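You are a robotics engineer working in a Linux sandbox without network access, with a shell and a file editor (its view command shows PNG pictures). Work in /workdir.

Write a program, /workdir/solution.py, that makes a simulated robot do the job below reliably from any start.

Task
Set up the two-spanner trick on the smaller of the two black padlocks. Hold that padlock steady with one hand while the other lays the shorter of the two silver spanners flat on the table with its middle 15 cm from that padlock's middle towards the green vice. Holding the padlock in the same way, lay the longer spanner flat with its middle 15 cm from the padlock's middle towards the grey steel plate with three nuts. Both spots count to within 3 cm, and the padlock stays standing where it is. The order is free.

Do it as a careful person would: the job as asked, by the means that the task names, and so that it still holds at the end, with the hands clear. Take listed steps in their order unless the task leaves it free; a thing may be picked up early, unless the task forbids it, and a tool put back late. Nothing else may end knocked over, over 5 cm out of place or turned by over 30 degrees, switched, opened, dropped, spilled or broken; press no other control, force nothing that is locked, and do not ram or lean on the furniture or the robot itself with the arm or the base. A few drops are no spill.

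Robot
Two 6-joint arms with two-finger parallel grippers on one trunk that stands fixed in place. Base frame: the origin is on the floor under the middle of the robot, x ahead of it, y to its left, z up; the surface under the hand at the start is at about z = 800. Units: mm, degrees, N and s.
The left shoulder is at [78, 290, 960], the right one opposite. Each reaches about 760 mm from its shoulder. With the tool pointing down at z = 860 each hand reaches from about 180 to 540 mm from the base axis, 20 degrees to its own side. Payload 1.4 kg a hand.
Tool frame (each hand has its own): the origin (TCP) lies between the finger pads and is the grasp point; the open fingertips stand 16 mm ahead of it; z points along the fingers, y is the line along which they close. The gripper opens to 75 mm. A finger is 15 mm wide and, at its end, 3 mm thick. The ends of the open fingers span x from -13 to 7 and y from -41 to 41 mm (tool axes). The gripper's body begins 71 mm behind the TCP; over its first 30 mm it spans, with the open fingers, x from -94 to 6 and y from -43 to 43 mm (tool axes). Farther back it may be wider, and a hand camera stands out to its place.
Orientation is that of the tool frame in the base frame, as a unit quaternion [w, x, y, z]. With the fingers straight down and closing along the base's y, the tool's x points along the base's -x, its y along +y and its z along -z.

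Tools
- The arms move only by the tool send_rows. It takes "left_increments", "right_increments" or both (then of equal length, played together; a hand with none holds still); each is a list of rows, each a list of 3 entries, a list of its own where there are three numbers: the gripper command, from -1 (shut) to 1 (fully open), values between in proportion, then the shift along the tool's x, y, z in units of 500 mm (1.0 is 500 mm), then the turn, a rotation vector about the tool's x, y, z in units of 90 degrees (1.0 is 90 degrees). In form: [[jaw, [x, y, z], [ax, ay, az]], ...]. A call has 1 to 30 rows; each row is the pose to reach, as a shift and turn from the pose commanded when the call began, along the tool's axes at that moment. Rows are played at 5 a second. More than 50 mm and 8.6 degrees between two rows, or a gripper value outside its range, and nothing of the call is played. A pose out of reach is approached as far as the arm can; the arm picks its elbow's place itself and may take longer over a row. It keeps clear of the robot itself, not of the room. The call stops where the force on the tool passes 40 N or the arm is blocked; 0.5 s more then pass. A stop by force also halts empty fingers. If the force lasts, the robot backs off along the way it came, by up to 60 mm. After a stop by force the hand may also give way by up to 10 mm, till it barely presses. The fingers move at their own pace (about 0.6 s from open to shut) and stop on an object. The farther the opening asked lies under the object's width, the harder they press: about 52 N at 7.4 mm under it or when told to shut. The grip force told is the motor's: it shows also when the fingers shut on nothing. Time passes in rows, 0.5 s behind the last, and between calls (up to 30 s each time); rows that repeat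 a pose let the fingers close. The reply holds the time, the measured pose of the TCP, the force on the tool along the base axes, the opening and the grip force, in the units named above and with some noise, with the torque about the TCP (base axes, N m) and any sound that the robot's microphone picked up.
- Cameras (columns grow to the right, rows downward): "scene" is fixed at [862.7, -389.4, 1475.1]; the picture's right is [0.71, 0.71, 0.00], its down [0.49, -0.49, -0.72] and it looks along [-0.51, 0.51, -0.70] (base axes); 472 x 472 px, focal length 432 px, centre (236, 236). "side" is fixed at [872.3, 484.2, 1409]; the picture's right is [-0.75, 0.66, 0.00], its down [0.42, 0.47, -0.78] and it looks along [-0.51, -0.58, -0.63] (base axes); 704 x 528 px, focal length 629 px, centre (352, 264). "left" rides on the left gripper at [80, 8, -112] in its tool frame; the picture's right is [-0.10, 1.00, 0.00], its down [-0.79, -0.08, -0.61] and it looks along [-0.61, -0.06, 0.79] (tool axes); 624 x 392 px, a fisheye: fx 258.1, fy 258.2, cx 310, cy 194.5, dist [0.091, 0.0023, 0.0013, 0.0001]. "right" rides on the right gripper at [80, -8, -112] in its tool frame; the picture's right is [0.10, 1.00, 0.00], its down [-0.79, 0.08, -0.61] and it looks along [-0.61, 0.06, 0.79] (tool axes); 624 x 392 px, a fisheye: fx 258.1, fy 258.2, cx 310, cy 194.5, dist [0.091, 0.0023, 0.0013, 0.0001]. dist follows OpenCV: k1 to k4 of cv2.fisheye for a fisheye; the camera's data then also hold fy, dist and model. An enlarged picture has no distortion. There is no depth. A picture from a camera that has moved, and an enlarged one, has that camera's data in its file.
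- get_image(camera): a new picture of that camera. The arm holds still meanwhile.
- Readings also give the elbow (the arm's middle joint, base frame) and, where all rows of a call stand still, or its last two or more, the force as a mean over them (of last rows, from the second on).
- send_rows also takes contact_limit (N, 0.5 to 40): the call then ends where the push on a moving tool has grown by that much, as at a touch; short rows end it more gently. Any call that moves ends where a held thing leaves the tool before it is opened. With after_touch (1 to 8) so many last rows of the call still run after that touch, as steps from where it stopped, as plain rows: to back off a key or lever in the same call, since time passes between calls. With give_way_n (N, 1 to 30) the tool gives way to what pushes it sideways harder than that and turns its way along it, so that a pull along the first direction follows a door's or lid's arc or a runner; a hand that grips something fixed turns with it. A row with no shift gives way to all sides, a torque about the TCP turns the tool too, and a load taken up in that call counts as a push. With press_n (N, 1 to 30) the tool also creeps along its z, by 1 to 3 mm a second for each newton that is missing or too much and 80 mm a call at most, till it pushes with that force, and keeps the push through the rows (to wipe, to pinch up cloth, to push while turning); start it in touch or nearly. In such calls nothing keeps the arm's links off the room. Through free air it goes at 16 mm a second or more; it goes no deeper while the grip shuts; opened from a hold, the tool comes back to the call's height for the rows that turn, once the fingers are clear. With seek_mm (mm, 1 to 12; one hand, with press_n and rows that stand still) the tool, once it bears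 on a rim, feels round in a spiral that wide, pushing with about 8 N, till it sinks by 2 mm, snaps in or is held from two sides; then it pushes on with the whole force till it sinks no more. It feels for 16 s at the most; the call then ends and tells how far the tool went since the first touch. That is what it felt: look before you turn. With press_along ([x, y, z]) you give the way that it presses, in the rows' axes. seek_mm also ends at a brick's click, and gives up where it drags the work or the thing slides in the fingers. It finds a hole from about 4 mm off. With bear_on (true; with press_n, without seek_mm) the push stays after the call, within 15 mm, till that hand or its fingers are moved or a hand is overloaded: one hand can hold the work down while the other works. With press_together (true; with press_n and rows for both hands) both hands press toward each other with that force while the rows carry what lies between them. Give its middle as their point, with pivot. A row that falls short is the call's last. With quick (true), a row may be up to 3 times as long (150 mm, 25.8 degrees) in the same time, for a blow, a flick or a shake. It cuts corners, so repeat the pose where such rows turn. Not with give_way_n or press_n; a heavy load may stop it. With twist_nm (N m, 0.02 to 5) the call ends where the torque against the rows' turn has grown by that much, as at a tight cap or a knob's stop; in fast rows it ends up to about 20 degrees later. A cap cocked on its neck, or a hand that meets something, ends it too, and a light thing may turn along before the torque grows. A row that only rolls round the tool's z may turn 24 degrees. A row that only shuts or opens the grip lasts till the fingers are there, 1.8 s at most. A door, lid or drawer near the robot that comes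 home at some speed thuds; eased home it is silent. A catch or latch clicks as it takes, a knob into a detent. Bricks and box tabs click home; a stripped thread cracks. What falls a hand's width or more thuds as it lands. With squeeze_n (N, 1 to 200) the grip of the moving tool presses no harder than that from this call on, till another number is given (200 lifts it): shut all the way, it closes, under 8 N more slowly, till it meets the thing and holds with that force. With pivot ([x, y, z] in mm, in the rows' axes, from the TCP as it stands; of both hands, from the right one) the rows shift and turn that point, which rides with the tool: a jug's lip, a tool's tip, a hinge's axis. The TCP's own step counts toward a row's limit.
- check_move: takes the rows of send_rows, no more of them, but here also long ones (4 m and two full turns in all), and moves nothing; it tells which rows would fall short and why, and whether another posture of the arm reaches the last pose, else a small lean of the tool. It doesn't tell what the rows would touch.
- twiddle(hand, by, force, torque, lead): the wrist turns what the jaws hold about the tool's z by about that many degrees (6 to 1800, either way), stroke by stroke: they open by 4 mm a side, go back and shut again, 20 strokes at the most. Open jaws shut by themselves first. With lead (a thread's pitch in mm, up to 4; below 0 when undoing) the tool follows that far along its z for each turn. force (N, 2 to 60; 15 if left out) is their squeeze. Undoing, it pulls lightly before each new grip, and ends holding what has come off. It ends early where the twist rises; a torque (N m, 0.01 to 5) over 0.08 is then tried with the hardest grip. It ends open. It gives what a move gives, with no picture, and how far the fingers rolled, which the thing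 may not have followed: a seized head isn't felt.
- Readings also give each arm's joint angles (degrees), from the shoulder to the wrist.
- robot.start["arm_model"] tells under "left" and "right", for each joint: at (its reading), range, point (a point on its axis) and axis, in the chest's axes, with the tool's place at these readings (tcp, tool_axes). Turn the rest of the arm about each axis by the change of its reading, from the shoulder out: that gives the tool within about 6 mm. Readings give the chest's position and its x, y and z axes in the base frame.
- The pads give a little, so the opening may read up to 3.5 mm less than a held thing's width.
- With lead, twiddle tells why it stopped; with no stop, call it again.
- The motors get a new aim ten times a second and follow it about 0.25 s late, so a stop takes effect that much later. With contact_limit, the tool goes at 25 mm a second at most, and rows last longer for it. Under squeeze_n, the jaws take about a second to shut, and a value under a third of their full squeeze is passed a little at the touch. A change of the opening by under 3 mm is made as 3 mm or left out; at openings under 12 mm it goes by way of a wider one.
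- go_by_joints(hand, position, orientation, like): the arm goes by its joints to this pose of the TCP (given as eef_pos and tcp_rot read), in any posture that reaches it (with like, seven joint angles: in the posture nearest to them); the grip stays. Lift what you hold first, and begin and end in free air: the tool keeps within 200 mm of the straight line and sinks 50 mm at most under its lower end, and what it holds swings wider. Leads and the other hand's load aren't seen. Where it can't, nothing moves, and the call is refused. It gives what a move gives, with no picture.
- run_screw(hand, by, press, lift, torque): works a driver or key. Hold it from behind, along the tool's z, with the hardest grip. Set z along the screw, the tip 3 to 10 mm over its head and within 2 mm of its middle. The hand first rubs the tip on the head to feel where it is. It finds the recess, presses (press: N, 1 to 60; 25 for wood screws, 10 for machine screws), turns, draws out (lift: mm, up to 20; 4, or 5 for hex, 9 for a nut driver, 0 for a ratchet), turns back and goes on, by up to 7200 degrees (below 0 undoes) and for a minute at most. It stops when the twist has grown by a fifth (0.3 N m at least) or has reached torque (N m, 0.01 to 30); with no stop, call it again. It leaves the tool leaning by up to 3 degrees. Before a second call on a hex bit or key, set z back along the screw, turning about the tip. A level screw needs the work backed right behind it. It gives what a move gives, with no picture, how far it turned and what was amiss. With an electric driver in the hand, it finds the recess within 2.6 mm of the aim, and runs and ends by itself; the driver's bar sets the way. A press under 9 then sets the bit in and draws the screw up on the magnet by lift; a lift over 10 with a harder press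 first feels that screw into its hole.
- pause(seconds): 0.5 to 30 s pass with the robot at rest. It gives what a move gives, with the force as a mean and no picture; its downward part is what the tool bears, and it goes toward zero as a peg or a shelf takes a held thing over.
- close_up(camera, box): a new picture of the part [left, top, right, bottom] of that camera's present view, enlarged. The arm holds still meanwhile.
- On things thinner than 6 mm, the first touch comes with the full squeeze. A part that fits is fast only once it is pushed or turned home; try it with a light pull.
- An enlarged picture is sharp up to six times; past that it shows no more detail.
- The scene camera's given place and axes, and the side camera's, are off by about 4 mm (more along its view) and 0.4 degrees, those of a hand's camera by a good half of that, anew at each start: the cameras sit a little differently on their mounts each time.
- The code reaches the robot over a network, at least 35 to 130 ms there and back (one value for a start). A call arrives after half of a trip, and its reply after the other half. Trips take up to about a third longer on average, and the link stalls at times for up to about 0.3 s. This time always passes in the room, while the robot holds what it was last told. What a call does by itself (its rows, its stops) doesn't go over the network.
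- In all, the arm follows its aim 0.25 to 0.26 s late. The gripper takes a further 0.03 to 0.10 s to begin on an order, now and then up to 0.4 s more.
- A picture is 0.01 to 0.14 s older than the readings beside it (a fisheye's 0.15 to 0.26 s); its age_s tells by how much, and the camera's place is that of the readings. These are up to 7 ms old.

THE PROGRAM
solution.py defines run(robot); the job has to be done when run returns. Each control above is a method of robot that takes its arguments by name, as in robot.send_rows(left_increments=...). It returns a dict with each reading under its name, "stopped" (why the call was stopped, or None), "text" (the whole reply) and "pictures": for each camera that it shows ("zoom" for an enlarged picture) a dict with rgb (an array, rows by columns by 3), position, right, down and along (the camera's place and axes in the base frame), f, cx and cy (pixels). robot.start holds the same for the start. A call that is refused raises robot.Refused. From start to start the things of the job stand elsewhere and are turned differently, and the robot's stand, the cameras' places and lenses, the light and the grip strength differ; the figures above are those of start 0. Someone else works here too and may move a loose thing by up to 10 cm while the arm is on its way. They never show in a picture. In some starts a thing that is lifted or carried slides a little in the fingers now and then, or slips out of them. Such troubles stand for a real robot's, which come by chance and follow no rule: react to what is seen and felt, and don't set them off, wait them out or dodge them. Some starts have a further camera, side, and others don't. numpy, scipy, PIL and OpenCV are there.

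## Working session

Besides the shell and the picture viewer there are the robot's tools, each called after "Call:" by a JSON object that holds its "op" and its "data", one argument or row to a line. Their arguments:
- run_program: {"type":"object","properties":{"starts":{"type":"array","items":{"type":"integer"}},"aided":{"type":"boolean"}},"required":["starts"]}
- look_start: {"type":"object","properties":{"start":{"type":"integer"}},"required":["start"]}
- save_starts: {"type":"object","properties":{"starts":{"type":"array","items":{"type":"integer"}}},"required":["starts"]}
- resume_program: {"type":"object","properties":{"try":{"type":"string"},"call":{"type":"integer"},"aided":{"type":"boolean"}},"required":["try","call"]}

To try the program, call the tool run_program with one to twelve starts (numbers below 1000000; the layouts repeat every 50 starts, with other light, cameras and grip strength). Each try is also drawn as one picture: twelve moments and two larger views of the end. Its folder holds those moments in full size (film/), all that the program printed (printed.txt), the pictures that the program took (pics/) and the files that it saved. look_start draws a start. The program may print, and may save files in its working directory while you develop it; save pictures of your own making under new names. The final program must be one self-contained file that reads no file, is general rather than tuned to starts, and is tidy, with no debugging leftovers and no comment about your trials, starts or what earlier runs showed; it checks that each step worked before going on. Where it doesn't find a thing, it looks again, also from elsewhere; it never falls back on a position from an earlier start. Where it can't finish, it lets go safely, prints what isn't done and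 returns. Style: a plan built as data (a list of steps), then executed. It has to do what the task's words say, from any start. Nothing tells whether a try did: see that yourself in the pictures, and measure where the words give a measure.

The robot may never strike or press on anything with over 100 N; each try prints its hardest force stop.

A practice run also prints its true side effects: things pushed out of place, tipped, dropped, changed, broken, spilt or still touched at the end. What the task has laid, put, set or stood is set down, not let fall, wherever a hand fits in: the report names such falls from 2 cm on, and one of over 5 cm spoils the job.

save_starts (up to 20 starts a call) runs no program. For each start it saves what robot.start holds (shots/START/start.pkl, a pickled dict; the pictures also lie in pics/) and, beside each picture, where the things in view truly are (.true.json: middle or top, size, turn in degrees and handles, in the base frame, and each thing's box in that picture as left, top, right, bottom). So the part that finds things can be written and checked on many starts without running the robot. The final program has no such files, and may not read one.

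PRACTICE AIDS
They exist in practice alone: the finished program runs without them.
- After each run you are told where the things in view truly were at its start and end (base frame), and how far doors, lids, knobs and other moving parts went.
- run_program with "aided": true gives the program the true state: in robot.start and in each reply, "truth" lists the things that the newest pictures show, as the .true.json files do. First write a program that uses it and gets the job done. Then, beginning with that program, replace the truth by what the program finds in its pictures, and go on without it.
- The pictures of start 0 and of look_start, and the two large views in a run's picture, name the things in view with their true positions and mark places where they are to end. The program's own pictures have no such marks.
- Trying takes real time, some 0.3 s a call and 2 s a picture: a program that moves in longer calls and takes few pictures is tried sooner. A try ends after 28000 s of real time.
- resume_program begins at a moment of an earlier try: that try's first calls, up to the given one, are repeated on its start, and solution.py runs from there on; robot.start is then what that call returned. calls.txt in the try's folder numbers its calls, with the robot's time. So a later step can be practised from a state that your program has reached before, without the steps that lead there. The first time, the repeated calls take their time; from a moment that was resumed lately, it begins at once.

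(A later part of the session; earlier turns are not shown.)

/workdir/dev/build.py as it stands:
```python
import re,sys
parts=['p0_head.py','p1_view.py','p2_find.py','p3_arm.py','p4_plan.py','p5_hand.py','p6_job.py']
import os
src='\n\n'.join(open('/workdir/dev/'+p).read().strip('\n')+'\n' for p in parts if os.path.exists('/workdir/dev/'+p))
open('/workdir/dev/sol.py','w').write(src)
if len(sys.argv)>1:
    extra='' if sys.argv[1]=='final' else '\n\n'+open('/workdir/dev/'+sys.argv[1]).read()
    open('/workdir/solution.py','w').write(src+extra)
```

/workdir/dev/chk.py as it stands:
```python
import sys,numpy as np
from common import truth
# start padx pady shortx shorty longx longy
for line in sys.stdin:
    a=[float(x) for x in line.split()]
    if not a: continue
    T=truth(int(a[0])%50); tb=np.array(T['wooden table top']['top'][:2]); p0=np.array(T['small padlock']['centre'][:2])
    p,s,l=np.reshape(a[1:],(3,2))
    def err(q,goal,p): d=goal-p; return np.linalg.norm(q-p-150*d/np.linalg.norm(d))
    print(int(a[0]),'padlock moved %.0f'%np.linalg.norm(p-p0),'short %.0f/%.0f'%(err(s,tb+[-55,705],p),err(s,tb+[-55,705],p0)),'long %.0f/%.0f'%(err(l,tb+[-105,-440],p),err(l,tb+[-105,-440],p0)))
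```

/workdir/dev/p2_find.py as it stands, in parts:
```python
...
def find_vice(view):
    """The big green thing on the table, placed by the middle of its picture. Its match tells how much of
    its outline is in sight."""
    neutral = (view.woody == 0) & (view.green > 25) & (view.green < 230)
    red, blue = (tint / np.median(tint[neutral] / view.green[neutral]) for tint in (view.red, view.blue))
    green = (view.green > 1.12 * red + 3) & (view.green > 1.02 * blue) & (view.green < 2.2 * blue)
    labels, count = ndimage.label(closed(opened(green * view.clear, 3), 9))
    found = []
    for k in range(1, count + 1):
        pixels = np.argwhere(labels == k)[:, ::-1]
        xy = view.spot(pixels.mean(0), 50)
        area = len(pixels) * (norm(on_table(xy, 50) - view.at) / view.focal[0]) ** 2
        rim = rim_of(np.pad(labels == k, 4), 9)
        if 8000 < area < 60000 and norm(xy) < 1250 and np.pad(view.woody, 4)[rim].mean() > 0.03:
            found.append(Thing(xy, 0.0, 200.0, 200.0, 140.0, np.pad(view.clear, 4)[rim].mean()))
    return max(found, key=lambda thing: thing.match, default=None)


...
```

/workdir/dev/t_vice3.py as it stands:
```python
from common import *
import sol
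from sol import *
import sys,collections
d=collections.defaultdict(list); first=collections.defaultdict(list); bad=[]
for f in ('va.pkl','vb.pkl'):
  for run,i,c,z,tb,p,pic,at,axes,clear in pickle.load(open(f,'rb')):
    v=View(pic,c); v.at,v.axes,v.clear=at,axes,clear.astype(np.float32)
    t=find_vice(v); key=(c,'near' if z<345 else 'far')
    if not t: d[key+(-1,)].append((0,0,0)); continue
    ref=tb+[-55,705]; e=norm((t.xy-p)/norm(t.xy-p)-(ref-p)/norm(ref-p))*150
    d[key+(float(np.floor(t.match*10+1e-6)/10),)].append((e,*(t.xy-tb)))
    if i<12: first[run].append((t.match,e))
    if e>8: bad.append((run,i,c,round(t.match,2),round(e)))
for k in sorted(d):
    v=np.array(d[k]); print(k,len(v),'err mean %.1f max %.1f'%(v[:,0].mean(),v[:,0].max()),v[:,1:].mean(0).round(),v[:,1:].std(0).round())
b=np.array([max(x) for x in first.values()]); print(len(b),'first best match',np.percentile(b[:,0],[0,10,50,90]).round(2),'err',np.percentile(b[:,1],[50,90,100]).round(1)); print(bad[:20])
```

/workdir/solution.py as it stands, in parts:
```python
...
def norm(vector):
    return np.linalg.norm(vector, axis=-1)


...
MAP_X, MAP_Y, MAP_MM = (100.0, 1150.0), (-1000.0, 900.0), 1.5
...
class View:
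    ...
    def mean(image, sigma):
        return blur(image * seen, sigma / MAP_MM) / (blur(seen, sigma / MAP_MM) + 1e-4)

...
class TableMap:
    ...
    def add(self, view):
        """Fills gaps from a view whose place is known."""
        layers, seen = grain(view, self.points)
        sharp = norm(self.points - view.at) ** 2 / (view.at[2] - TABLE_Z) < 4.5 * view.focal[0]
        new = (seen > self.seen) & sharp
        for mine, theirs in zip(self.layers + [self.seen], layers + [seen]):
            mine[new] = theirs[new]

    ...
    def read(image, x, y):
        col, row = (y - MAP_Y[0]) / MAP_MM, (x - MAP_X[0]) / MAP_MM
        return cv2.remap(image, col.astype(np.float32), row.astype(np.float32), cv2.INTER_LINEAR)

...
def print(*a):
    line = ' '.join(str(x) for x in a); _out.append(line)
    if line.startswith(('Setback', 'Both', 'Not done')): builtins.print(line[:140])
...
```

```bash
cd /workdir/dev; python3 - <<'E'
s=open('p2_find.py').read()
s=s.replace('''        if 8000 < area < 60000 and norm(xy) < 1250 and np.pad(view.woody, 4)[rim].mean() > 0.03:
''','''        on_map = MAP_X[0] < xy[0] < MAP_X[1] and MAP_Y[0] < xy[1] < MAP_Y[1]
        if on_map and 8000 < area < 60000 and np.pad(view.woody, 4)[rim].mean() > 0.03:
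''')
open('p2_find.py','w').write(s)
E
python3 build.py final; python3 t_vice3.py | tail -2; mkdir -p bak5; cp p*.py bak5; cd ..; awk 'length>120' solution.py; wc solution.py; python3 -m pyflakes solution.py 2>&1 | head; grep -n -E "open\(|pickle|truth|print\(|#" solution.py
python3 - <<'E'
import ast,re
src=open('/workdir/solution.py').read(); t=ast.parse(src)
names=set()
for n in ast.walk(t):
    if isinstance(n,(ast.FunctionDef,ast.ClassDef)): names.add(n.name)
for n in t.body:
    if isinstance(n,ast.Assign):
        names|={x.id for tg in n.targets for x in ast.walk(tg) if isinstance(x,ast.Name)}
    if isinstance(n,(ast.Import,ast.ImportFrom)): names|={a.asname or a.name for a in n.names}
print('unused:',[n for n in names if len(re.findall(r'\b'+n+r'\b',src))<2])
E
```

```text
60 first best match [0.77 0.81 0.93 1.  ] err [1.2 3.7 5.8]
[('014_start119', 157, 'right', np.float32(0.64), 10), ('016_start326', 6, 'left', np.float32(0.69), 10), ('016_start326', 85, 'left', np.float32(0.69), 11), ('016_start326', 140, 'left', np.float32(0.66), 11), ('016_start335', 88, 'left', np.float32(0.67), 9), ('016_start335', 146, 'left', np.float32(0.68), 8)]
 1325  7831 63618 solution.py
python3.13: No module named pyflakes
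100:# Pictures and the map of the table
321:# Finding the things
585:# The arms' shape and reach. A pose is (x, y, z, yaw, tilt, lean): at 0, 0, 0 the fingers point down and
586:# close along y; tilt swings them forward, lean sideways. Bodies are sets of balls (x, y, z, radius).
622:    # Places in the arm's upright plane are complex numbers: height + i * outward.
711:# Choosing grips and routes
879:# Steering a hand
990:# The job
1047:    # Looking
1150:    # Steps
1255:                    print("Setback:", trouble)
1257:    # Plans
1311:                print("Both spanners lie on their spots.")
1317:            print("Setback:", trouble)
1325:    print("Not done:", ", ".join(f"the {name} isn't laid on its spot" for name in job.unfinished()) or "the last check")
unused: ['run']
```

Call:
{"op": "run_program", "data": {
  "starts": [500,551,603,657,712,764,818,873,926,984,1038,1096]
}}

```text
start 500: the program ran to its end; ended at 289 s after 140 calls; force stops 0; side effects: none; picture: runs/019_start500/film.png
truly, at the start (base frame, mm): small padlock middle [663.0, 42.0, 816.0], turned -90.0 degrees; seventeen millimetre spanner middle [494.0, 203.0, 803.0], turned -90.0 degrees; wooden table top top [725.0, -50.0, 800.0], turned -90.0 degrees; nineteen millimetre spanner middle [432.0, -157.0, 804.0], turned -90.0 degrees; small padlock shackle middle [663.0, 43.0, 844.0], slid to 0.1 (shut 0.0, open 8.0)
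truly, at the end (base frame, mm): small padlock middle [663.0, 39.0, 816.0], turned -90.0 degrees; seventeen millimetre spanner middle [670.0, 191.0, 803.0], turned -29.0 degrees; wooden table top top [725.0, -50.0, 800.0], turned -90.0 degrees; nineteen millimetre spanner middle [656.0, -108.0, 804.0], turned -151.0 degrees; large lock nut middle [620.0, -405.0, 813.0], turned -90.0 degrees; small lock nut middle [620.0, -490.0, 812.0], turned -90.0 degrees; blue padlock shackle middle [682.0, 329.0, 809.0], slid to 0.1 (shut 0.0, open 9.0)
truly, parts that move: small padlock shackle slides from 0 (shut) to 8 (open) mm: 0.1 at the start, 0.1 to 0.1 on the way, 0.1 at the end; blue padlock shackle slides from 0 (shut) to 9 (open) mm: 0.1 at the start, 0.1 to 0.1 on the way, 0.1 at the end; big padlock shackle slides from 0 (shut) to 11 (open) mm: 0.1 at the start, 0.1 to 0.1 on the way, 0.1 at the end; green padlock shackle slides from 0 (shut) to 8 (open) mm: 0.1 at the start, 0.1 to 0.1 on the way, 0.1 at the end; hasp turns from 0 (shut) to 175 (open) degrees: 0 at the start, 0 to 0 on the way, 0 at the end
Both spanners lie on their spots.

start 551: the program ran to its end; ended at 260 s after 144 calls; force stops 0; side effects: none; picture: runs/019_start551/film.png
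truly, at the start (base frame, mm): small padlock middle [497.0, -29.0, 816.0], turned -90.0 degrees; seventeen millimetre spanner middle [317.0, 68.0, 803.0], turned -90.0 degrees; wooden table top top [675.0, -150.0, 800.0], turned -90.0 degrees; nineteen millimetre spanner middle [374.0, -176.0, 804.0], turned -90.0 degrees; small padlock shackle middle [497.0, -28.0, 844.0], slid to 0.1 (shut 0.0, open 8.0); large lock nut middle [570.0, -505.0, 813.0], turned -90.0 degrees; blue padlock shackle middle [632.0, 229.0, 809.0], slid to 0.1 (shut 0.0, open 9.0); big padlock shackle middle [712.0, -384.0, 852.0], slid to 0.1 (shut 0.0, open 11.0); big padlock middle [713.0, -385.0, 819.0], turned -82.0 degrees
truly, at the end (base frame, mm): small padlock middle [497.0, -28.0, 816.0], turned -90.0 degrees; seventeen millimetre spanner middle [523.0, 119.0, 803.0], turned -90.0 degrees; wooden table top top [675.0, -150.0, 800.0], turned -90.0 degrees; nineteen millimetre spanner middle [515.0, -179.0, 804.0], turned -98.0 degrees; small padlock shackle middle [497.0, -27.0, 844.0], slid to 0.1 (shut 0.0, open 8.0); large lock nut middle [570.0, -505.0, 813.0], turned -90.0 degrees; blue padlock shackle middle [632.0, 229.0, 809.0], slid to 0.1 (shut 0.0, open 9.0); blue padlock middle [662.0, 242.0, 809.0], turned -65.0 degrees; blue padlock key middle [681.0, 250.0, 809.0], turned -65.0 degrees
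truly, parts that move: small padlock shackle slides from 0 (shut) to 8 (open) mm: 0.1 at the start, 0.1 to 0.1 on the way, 0.1 at the end; blue padlock shackle slides from 0 (shut) to 9 (open) mm: 0.1 at the start, 0.1 to 0.1 on the way, 0.1 at the end; big padlock shackle slides from 0 (shut) to 11 (open) mm: 0.1 at the start, 0.1 to 0.1 on the way, 0.1 at the end; vice jaw slides from 0 (shut) to 80 (open) mm: -0 at the start, -0 to -0 on the way, -0 at the end
Both spanners lie on their spots.

start 603: the program ran to its end; ended at 273 s after 144 calls; force stops 0; side effects: none; picture: runs/019_start603/film.png
truly, at the start (base frame, mm): small padlock middle [457.0, -45.0, 816.0], turned -90.0 degrees; seventeen millimetre spanner middle [313.0, 112.0, 803.0], turned -90.0 degrees; wooden table top top [625.0, -50.0, 800.0], turned -90.0 degrees; nineteen millimetre spanner middle [292.0, -224.0, 804.0], turned -90.0 degrees; small padlock shackle middle [457.0, -44.0, 844.0], slid to 0.1 (shut 0.0, open 8.0); large lock nut middle [520.0, -405.0, 813.0], turned -90.0 degrees; small lock nut middle [520.0, -490.0, 812.0], turned -90.0 degrees
truly, at the end (base frame, mm): small padlock middle [456.0, -48.0, 816.0], turned -90.0 degrees; seventeen millimetre spanner middle [478.0, 101.0, 803.0], turned -84.0 degrees; wooden table top top [625.0, -50.0, 800.0], turned -90.0 degrees; nineteen millimetre spanner middle [481.0, -195.0, 804.0], turned -37.0 degrees; large lock nut middle [520.0, -405.0, 813.0], turned -90.0 degrees; small padlock shackle middle [456.0, -47.0, 844.0], slid to 0.1 (shut 0.0, open 8.0); blue padlock shackle middle [582.0, 329.0, 809.0], slid to 0.1 (shut 0.0, open 9.0); small lock nut middle [520.0, -490.0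, 812.0], turned -90.0 degrees; blue padlock middle [612.0, 342.0, 809.0], turned -65.0 degrees; big padlock shackle middle [663.0, -284.0, 852.0], slid to 0.1 (shut 0.0, open 11.0); wing nut middle [520.0, -575.0, 818.0], turned -90.0 degrees; big padlock middle [663.0, -285.0, 819.0], turned -82.0 degrees
truly, parts that move: small padlock shackle slides from 0 (shut) to 8 (open) mm: 0.1 at the start, 0.1 to 0.1 on the way, 0.1 at the end; blue padlock shackle slides from 0 (shut) to 9 (open) mm: 0.1 at the start, 0.1 to 0.1 on the way, 0.1 at the end; big padlock shackle slides from 0 (shut) to 11 (open) mm: 0.1 at the start, 0.1 to 0.1 on the way, 0.1 at the end
Both spanners lie on their spots.

start 657: the program ran to its end; ended at 275 s after 141 calls; force stops 0; side effects: none; picture: runs/019_start657/film.png
truly, at the start (base frame, mm): small padlock middle [576.0, -208.0, 816.0], turned -90.0 degrees; seventeen millimetre spanner middle [345.0, 8.0, 803.0], turned -90.0 degrees; wooden table top top [725.0, -150.0, 800.0], turned -90.0 degrees; nineteen millimetre spanner middle [467.0, -414.0, 804.0], turned -90.0 degrees; small padlock shackle middle [576.0, -207.0, 844.0], slid to 0.1 (shut 0.0, open 8.0); large lock nut middle [620.0, -505.0, 813.0], turned -90.0 degrees
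truly, at the end (base frame, mm): small padlock middle [574.0, -210.0, 816.0], turned -91.0 degrees; seventeen millimetre spanner middle [598.0, -63.0, 803.0], turned -38.0 degrees; wooden table top top [725.0, -150.0, 800.0], turned -90.0 degrees; nineteen millimetre spanner middle [592.0, -357.0, 804.0], turned -44.0 degrees; small padlock shackle middle [574.0, -209.0, 844.0], slid to 0.1 (shut 0.0, open 8.0); large lock nut middle [620.0, -505.0, 813.0], turned -90.0 degrees; blue padlock shackle middle [682.0, 229.0, 809.0], slid to 0.1 (shut 0.0, open 9.0)
truly, parts that move: small padlock shackle slides from 0 (shut) to 8 (open) mm: 0.1 at the start, 0.1 to 0.1 on the way, 0.1 at the end; blue padlock shackle slides from 0 (shut) to 9 (open) mm: 0.1 at the start, 0.1 to 0.1 on the way, 0.1 at the end; big padlock shackle slides from 0 (shut) to 11 (open) mm: 0.1 at the start, 0.1 to 0.1 on the way, 0.1 at the end
Both spanners lie on their spots.

start 712: the program ran to its end; ended at 480 s after 228 calls; force stops 0; side effects: none; picture: runs/019_start712/film.png
truly, at the start (base frame, mm): small padlock middle [553.0, -273.0, 816.0], turned -90.0 degrees; seventeen millimetre spanner middle [425.0, 204.0, 803.0], turned -90.0 degrees; wooden table top top [675.0, -150.0, 800.0], turned -90.0 degrees; nineteen millimetre spanner middle [436.0, -283.0, 804.0], turned -90.0 degrees; small padlock shackle middle [553.0, -272.0, 844.0], slid to 0.1 (shut 0.0, open 8.0); large lock nut middle [570.0, -505.0, 813.0], turned -90.0 degrees
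truly, at the end (base frame, mm): small padlock middle [552.0, -272.0, 816.0], turned -92.0 degrees; seventeen millimetre spanner middle [572.0, -133.0, 803.0], turned -41.0 degrees; wooden table top top [675.0, -150.0, 800.0], turned -90.0 degrees; nineteen millimetre spanner middle [560.0, -419.0, 804.0], turned -145.0 degrees; small padlock shackle middle [552.0, -271.0, 844.0], slid to 0.1 (shut 0.0, open 8.0); large lock nut middle [570.0, -505.0, 813.0], turned -90.0 degrees; blue padlock shackle middle [632.0, 229.0, 809.0], slid to 0.1 (shut 0.0, open 9.0); blue padlock middle [662.0, 242.0, 809.0], turned -65.0 degrees; blue padlock key middle [681.0, 250.0, 809.0], turned -65.0 degrees
truly, parts that move: small padlock shackle slides from 0 (shut) to 8 (open) mm: 0.1 at the start, 0.1 to 0.1 on the way, 0.1 at the end; blue padlock shackle slides from 0 (shut) to 9 (open) mm: 0.1 at the start, 0.1 to 0.1 on the way, 0.1 at the end; big padlock shackle slides from 0 (shut) to 11 (open) mm: 0.1 at the start, 0.1 to 0.1 on the way, 0.1 at the end; vice jaw slides from 0 (shut) to 80 (open) mm: -0 at the start, -0 to -0 on the way, -0 at the end
Setback: the short spanner isn't where it was
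Setback: the spanner slipped out of the left hand
Setback: the spanner slipped out of the right hand
Setback: there is no clear way to take and lay the spanner
Both spanners lie on their spots.

start 764: the program ran to its end; ended at 367 s after 188 calls; force stops 0; side effects: none; picture: runs/019_start764/film.png
truly, at the start (base frame, mm): small padlock middle [573.0, -10.0, 816.0], turned -90.0 degrees; seventeen millimetre spanner middle [424.0, 78.0, 803.0], turned -90.0 degrees; wooden table top top [625.0, -100.0, 800.0], turned -90.0 degrees; nineteen millimetre spanner middle [443.0, -152.0, 804.0], turned -90.0 degrees; small padlock shackle middle [573.0, -9.0, 844.0], slid to 0.1 (shut 0.0, open 8.0); large lock nut middle [520.0, -455.0, 813.0], turned -90.0 degrees; big padlock shackle middle [663.0, -334.0, 852.0], slid to 0.1 (shut 0.0, open 11.0); blue padlock shackle middle [582.0, 279.0, 809.0], slid to 0.1 (shut 0.0, open 9.0); big padlock middle [663.0, -335.0, 819.0], turned -82.0 degrees
truly, at the end (base frame, mm): small padlock middle [570.0, -8.0, 816.0], turned -90.0 degrees; seventeen millimetre spanner middle [571.0, 140.0, 803.0], turned -75.0 degrees; wooden table top top [625.0, -100.0, 800.0], turned -90.0 degrees; nineteen millimetre spanner middle [555.0, -163.0, 804.0], turned -110.0 degrees; large lock nut middle [520.0, -455.0, 813.0], turned -90.0 degrees; blue padlock shackle middle [582.0, 279.0, 809.0], slid to 0.1 (shut 0.0, open 9.0); blue padlock middle [612.0, 292.0, 809.0], turned -65.0 degrees; small lock nut middle [520.0, -540.0, 812.0], turned -90.0 degrees; blue padlock key middle [631.0, 300.0, 809.0], turned -65.0 degrees; big padlock shackle middle [663.0, -334.0, 852.0], slid to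 0.1 (shut 0.0, open 11.0); big padlock middle [663.0, -335.0, 819.0], turned -82.0 degrees; small padlock shackle middle [570.0, -7.0, 844.0], slid to 0.1 (shut 0.0, open 8.0); wing nut middle [520.0, -625.0, 818.0], turned -90.0 degrees
truly, parts that move: small padlock shackle slides from 0 (shut) to 8 (open) mm: 0.1 at the start, 0.1 to 0.1 on the way, 0.1 at the end; big padlock shackle slides from 0 (shut) to 11 (open) mm: 0.1 at the start, 0.1 to 0.1 on the way, 0.1 at the end; blue padlock shackle slides from 0 (shut) to 9 (open) mm: 0.1 at the start, 0.1 to 0.1 on the way, 0.1 at the end; green padlock shackle slides from 0 (shut) to 8 (open) mm: 0.1 at the start, 0.1 to 0.1 on the way, 0.1 at the end; hasp turns from 0 (shut) to 175 (open) degrees: 0 at the start, 0 to 0 on the way, 0 at the end
Setback: the long spanner isn't where it was
Both spanners lie on their spots.

start 818: the program ran to its end; ended at 384 s after 199 calls; force stops 0; side effects: none; picture: runs/019_start818/film.png
truly, at the start (base frame, mm): small padlock middle [502.0, 37.0, 816.0], turned -90.0 degrees; seventeen millimetre spanner middle [438.0, 71.0, 803.0], turned -90.0 degrees; wooden table top top [725.0, -50.0, 800.0], turned -90.0 degrees; nineteen millimetre spanner middle [385.0, -146.0, 804.0], turned -90.0 degrees; small padlock shackle middle [502.0, 38.0, 844.0], slid to 0.1 (shut 0.0, open 8.0)
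truly, at the end (base frame, mm): small padlock middle [500.0, 35.0, 816.0], turned -90.0 degrees; seventeen millimetre spanner middle [543.0, 188.0, 803.0], turned 5.0 degrees; wooden table top top [725.0, -50.0, 800.0], turned -90.0 degrees; nineteen millimetre spanner middle [536.0, -113.0, 804.0], turned -89.0 degrees; small padlock shackle middle [500.0, 36.0, 844.0], slid to 0.1 (shut 0.0, open 8.0); large lock nut middle [620.0, -405.0, 813.0], turned -90.0 degrees; small lock nut middle [620.0, -490.0, 812.0], turned -90.0 degrees
truly, parts that move: small padlock shackle slides from 0 (shut) to 8 (open) mm: 0.1 at the start, 0.1 to 0.1 on the way, 0.1 at the end; blue padlock shackle slides from 0 (shut) to 9 (open) mm: 0.1 at the start, 0.1 to 0.1 on the way, 0.1 at the end; big padlock shackle slides from 0 (shut) to 11 (open) mm: 0.1 at the start, 0.1 to 0.1 on the way, 0.1 at the end
Setback: the short spanner isn't where it was
Both spanners lie on their spots.

start 873: the program ran to its end; ended at 276 s after 144 calls; force stops 0; side effects: none; picture: runs/019_start873/film.png
truly, at the start (base frame, mm): small padlock middle [544.0, 6.0, 816.0], turned -90.0 degrees; seventeen millimetre spanner middle [302.0, 194.0, 803.0], turned -90.0 degrees; wooden table top top [675.0, -100.0, 800.0], turned -90.0 degrees; nineteen millimetre spanner middle [406.0, -169.0, 804.0], turned -90.0 degrees; small padlock shackle middle [544.0, 7.0, 844.0], slid to 0.1 (shut 0.0, open 8.0); blue padlock shackle middle [632.0, 279.0, 809.0], slid to 0.1 (shut 0.0, open 9.0); blue padlock middle [662.0, 292.0, 809.0], turned -65.0 degrees; large lock nut middle [570.0, -455.0, 813.0], turned -90.0 degrees
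truly, at the end (base frame, mm): small padlock middle [541.0, 6.0, 816.0], turned -90.0 degrees; seventeen millimetre spanner middle [559.0, 154.0, 803.0], turned -82.0 degrees; wooden table top top [675.0, -100.0, 800.0], turned -90.0 degrees; nineteen millimetre spanner middle [549.0, -148.0, 804.0], turned -107.0 degrees; large lock nut middle [570.0, -455.0, 813.0], turned -90.0 degrees; blue padlock shackle middle [632.0, 279.0, 809.0], slid to 0.1 (shut 0.0, open 9.0); small lock nut middle [570.0, -540.0, 812.0], turned -90.0 degrees; small padlock shackle middle [541.0, 7.0, 844.0], slid to 0.1 (shut 0.0, open 8.0); blue padlock middle [662.0, 292.0, 809.0], turned -65.0 degrees
truly, parts that move: small padlock shackle slides from 0 (shut) to 8 (open) mm: 0.1 at the start, 0.1 to 0.1 on the way, 0.1 at the end; blue padlock shackle slides from 0 (shut) to 9 (open) mm: 0.1 at the start, 0.1 to 0.1 on the way, 0.1 at the end; big padlock shackle slides from 0 (shut) to 11 (open) mm: 0.1 at the start, 0.1 to 0.1 on the way, 0.1 at the end; green padlock shackle slides from 0 (shut) to 8 (open) mm: 0.1 at the start, 0.1 to 0.1 on the way, 0.1 at the end
Both spanners lie on their spots.

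start 926: the program ran to its end; ended at 277 s after 145 calls; force stops 0; side effects: none; picture: runs/019_start926/film.png
truly, at the start (base frame, mm): small padlock middle [382.0, -72.0, 816.0], turned -90.0 degrees; seventeen millimetre spanner middle [274.0, 253.0, 803.0], turned -90.0 degrees; wooden table top top [675.0, -150.0, 800.0], turned -90.0 degrees; nineteen millimetre spanner middle [360.0, -351.0, 804.0], turned -90.0 degrees; small padlock shackle middle [382.0, -71.0, 844.0], slid to 0.1 (shut 0.0, open 8.0)
truly, at the end (base frame, mm): small padlock middle [382.0, -70.0, 816.0], turned -90.0 degrees; seventeen millimetre spanner middle [428.0, 69.0, 803.0], turned -96.0 degrees; wooden table top top [675.0, -150.0, 800.0], turned -90.0 degrees; nineteen millimetre spanner middle [435.0, -214.0, 804.0], turned -20.0 degrees; small padlock shackle middle [382.0, -70.0, 844.0], slid to 0.1 (shut 0.0, open 8.0); blue padlock shackle middle [632.0, 229.0, 809.0], slid to 0.1 (shut 0.0, open 9.0); large lock nut middle [570.0, -505.0, 813.0], turned -90.0 degrees; blue padlock middle [662.0, 242.0, 809.0], turned -65.0 degrees; blue padlock key middle [681.0, 250.0, 809.0], turned -65.0 degrees
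truly, parts that move: small padlock shackle slides from 0 (shut) to 8 (open) mm: 0.1 at the start, 0.1 to 0.1 on the way, 0.1 at the end; blue padlock shackle slides from 0 (shut) to 9 (open) mm: 0.1 at the start, 0.1 to 0.1 on the way, 0.1 at the end; vice jaw slides from 0 (shut) to 80 (open) mm: -0 at the start, -0 to -0 on the way, -0 at the end; big padlock shackle slides from 0 (shut) to 11 (open) mm: 0.1 at the start, 0.1 to 0.1 on the way, 0.1 at the end
Both spanners lie on their spots.

start 984: the program ran to its end; ended at 246 s after 130 calls; force stops 0; side effects: none; picture: runs/019_start984/film.png
truly, at the start (base frame, mm): small padlock middle [679.0, -4.0, 816.0], turned -90.0 degrees; seventeen millimetre spanner middle [526.0, 55.0, 803.0], turned -90.0 degrees; wooden table top top [725.0, -100.0, 800.0], turned -90.0 degrees; nineteen millimetre spanner middle [504.0, -215.0, 804.0], turned -90.0 degrees; small padlock shackle middle [679.0, -3.0, 844.0], slid to 0.1 (shut 0.0, open 8.0); blue padlock shackle middle [682.0, 279.0, 809.0], slid to 0.1 (shut 0.0, open 9.0)
truly, at the end (base frame, mm): small padlock middle [678.0, -5.0, 816.0], turned -90.0 degrees; seventeen millimetre spanner middle [679.0, 145.0, 803.0], turned -25.0 degrees; wooden table top top [725.0, -100.0, 800.0], turned -90.0 degrees; nineteen millimetre spanner middle [661.0, -154.0, 804.0], turned -148.0 degrees; large lock nut middle [620.0, -455.0, 813.0], turned -90.0 degrees; blue padlock shackle middle [682.0, 279.0, 809.0], slid to 0.1 (shut 0.0, open 9.0)
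truly, parts that move: small padlock shackle slides from 0 (shut) to 8 (open) mm: 0.1 at the start, 0.1 to 0.1 on the way, 0.1 at the end; blue padlock shackle slides from 0 (shut) to 9 (open) mm: 0.1 at the start, 0.1 to 0.1 on the way, 0.1 at the end; big padlock shackle slides from 0 (shut) to 11 (open) mm: 0.1 at the start, 0.1 to 0.1 on the way, 0.1 at the end; green padlock shackle slides from 0 (shut) to 8 (open) mm: 0.1 at the start, 0.1 to 0.1 on the way, 0.1 at the end; hasp turns from 0 (shut) to 175 (open) degrees: 0 at the start, 0 to 0 on the way, 0 at the end
Both spanners lie on their spots.

start 1038: the program ran to its end; ended at 302 s after 160 calls; force stops 0; side effects: none; picture: runs/019_start1038/film.png
truly, at the start (base frame, mm): small padlock middle [602.0, -98.0, 816.0], turned -90.0 degrees; seventeen millimetre spanner middle [375.0, 215.0, 803.0], turned -90.0 degrees; wooden table top top [725.0, -50.0, 800.0], turned -90.0 degrees; nineteen millimetre spanner middle [536.0, -262.0, 804.0], turned -90.0 degrees; small padlock shackle middle [602.0, -97.0, 844.0], slid to 0.1 (shut 0.0, open 8.0)
truly, at the end (base frame, mm): small padlock middle [603.0, -98.0, 816.0], turned -90.0 degrees; seventeen millimetre spanner middle [621.0, 43.0, 803.0], turned -43.0 degrees; wooden table top top [725.0, -50.0, 800.0], turned -90.0 degrees; nineteen millimetre spanner middle [608.0, -249.0, 804.0], turned -131.0 degrees; large lock nut middle [620.0, -405.0, 813.0], turned -90.0 degrees; small padlock shackle middle [603.0, -97.0, 844.0], slid to 0.1 (shut 0.0, open 8.0); small lock nut middle [620.0, -490.0, 812.0], turned -90.0 degrees; blue padlock shackle middle [682.0, 329.0, 809.0], slid to 0.1 (shut 0.0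, open 9.0)
truly, parts that move: small padlock shackle slides from 0 (shut) to 8 (open) mm: 0.1 at the start, 0.1 to 0.1 on the way, 0.1 at the end; blue padlock shackle slides from 0 (shut) to 9 (open) mm: 0.1 at the start, 0.1 to 0.1 on the way, 0.1 at the end; big padlock shackle slides from 0 (shut) to 11 (open) mm: 0.1 at the start, 0.1 to 0.1 on the way, 0.1 at the end
Setback: the spanner slipped out of the right hand
Both spanners lie on their spots.

start 1096: the program ran to its end; ended at 289 s after 148 calls; force stops 0; side effects: none; picture: runs/019_start1096/film.png
truly, at the start (base frame, mm): small padlock middle [568.0, -216.0, 816.0], turned -90.0 degrees; seventeen millimetre spanner middle [352.0, 41.0, 803.0], turned -90.0 degrees; wooden table top top [675.0, -150.0, 800.0], turned -90.0 degrees; nineteen millimetre spanner middle [278.0, -350.0, 804.0], turned -90.0 degrees; small padlock shackle middle [568.0, -215.0, 844.0], slid to 0.1 (shut 0.0, open 8.0); large lock nut middle [570.0, -505.0, 813.0], turned -90.0 degrees
truly, at the end (base frame, mm): small padlock middle [567.0, -214.0, 816.0], turned -92.0 degrees; seventeen millimetre spanner middle [578.0, -72.0, 803.0], turned -38.0 degrees; wooden table top top [675.0, -150.0, 800.0], turned -90.0 degrees; nineteen millimetre spanner middle [569.0, -364.0, 804.0], turned -45.0 degrees; small padlock shackle middle [567.0, -213.0, 844.0], slid to 0.1 (shut 0.0, open 8.0); large lock nut middle [570.0, -505.0, 813.0], turned -90.0 degrees; blue padlock shackle middle [632.0, 229.0, 809.0], slid to 0.1 (shut 0.0, open 9.0); blue padlock middle [662.0, 242.0, 809.0], turned -65.0 degrees
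truly, parts that move: small padlock shackle slides from 0 (shut) to 8 (open) mm: 0.1 at the start, 0.1 to 0.1 on the way, 0.1 at the end; blue padlock shackle slides from 0 (shut) to 9 (open) mm: 0.1 at the start, 0.1 to 0.1 on the way, 0.1 at the end; vice jaw slides from 0 (shut) to 80 (open) mm: -0 at the start, -0 to -0 on the way, -0 at the end; big padlock shackle slides from 0 (shut) to 11 (open) mm: 0.1 at the start, 0.1 to 0.1 on the way, 0.1 at the end
Both spanners lie on their spots.
```

```bash
cd /workdir/dev; python3 chk.py <<'E'
500 663 39 670 191 656 -108
551 497 -28 523 119 515 -179
603 456 -48 478 101 481 -195
657 574 -210 598 -63 592 -357
712 552 -272 572 -133 560 -419
764 570 -8 571 140 555 -163
818 500 35 543 188 536 -113
873 541 6 559 154 549 -148
926 382 -70 428 69 435 -214
984 678 -5 679 145 661 -154
1038 603 -98 621 43 608 -249
1096 567 -214 578 -72 569 -364
E
head -c 600 ../runs/019_start712/calls.txt; ls ../runs/019_start712/film | head -20
```

```text
500 padlock moved 3 short 6/5 long 6/5
551 padlock moved 1 short 5/5 long 3/2
603 padlock moved 3 short 2/4 long 4/3
657 padlock moved 3 short 6/5 long 2/1
712 padlock moved 1 short 13/12 long 3/4
764 padlock moved 4 short 2/1 long 6/5
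818 padlock moved 3 short 9/6 long 3/4
873 padlock moved 3 short 2/4 long 4/5
926 padlock moved 2 short 7/7 long 4/2
984 padlock moved 1 short 3/2 long 1/2
1038 padlock moved 1 short 10/10 long 2/1
1096 padlock moved 2 short 8/6 long 1/2
1 6.9 s send_rows
2 7.8 s send_rows
3 9.0 s send_rows
4 10.0 s send_rows
5 11.1 s pause
6 11.2 s get_image
7 13.3 s pause
8 13.4 s get_image
9 14.2 s get_image
10 16.0 s close_up
11 17.2 s close_up
12 20.0 s close_up
13 22.1 s close_up
14 25.7 s close_up
15 38.4 s send_rows
16 39.4 s send_rows
17 40.5 s pause
18 40.6 s get_image
19 44.2 s send_rows
20 45.3 s pause
21 45.4 s get_image
22 47.8 s send_rows
23 48.9 s pause
24 49.0 s get_image
25 50.7 s send_rows
26 51.7 s send_rows
27 52.6 s send_rows
28 53.7 s send_rows
29 54.7 s send_rows
30 58.5 s send_rows
31 64.0 s send_rows
32 65.0 s send_ro00_0s.png
01_20s.png
02_51s.png
03_75s.png
04_96s.png
05_125s.png
06_168s.png
07_221s.png
08_280s.png
09_329s.png
10_408s.png
11_480s.png
```

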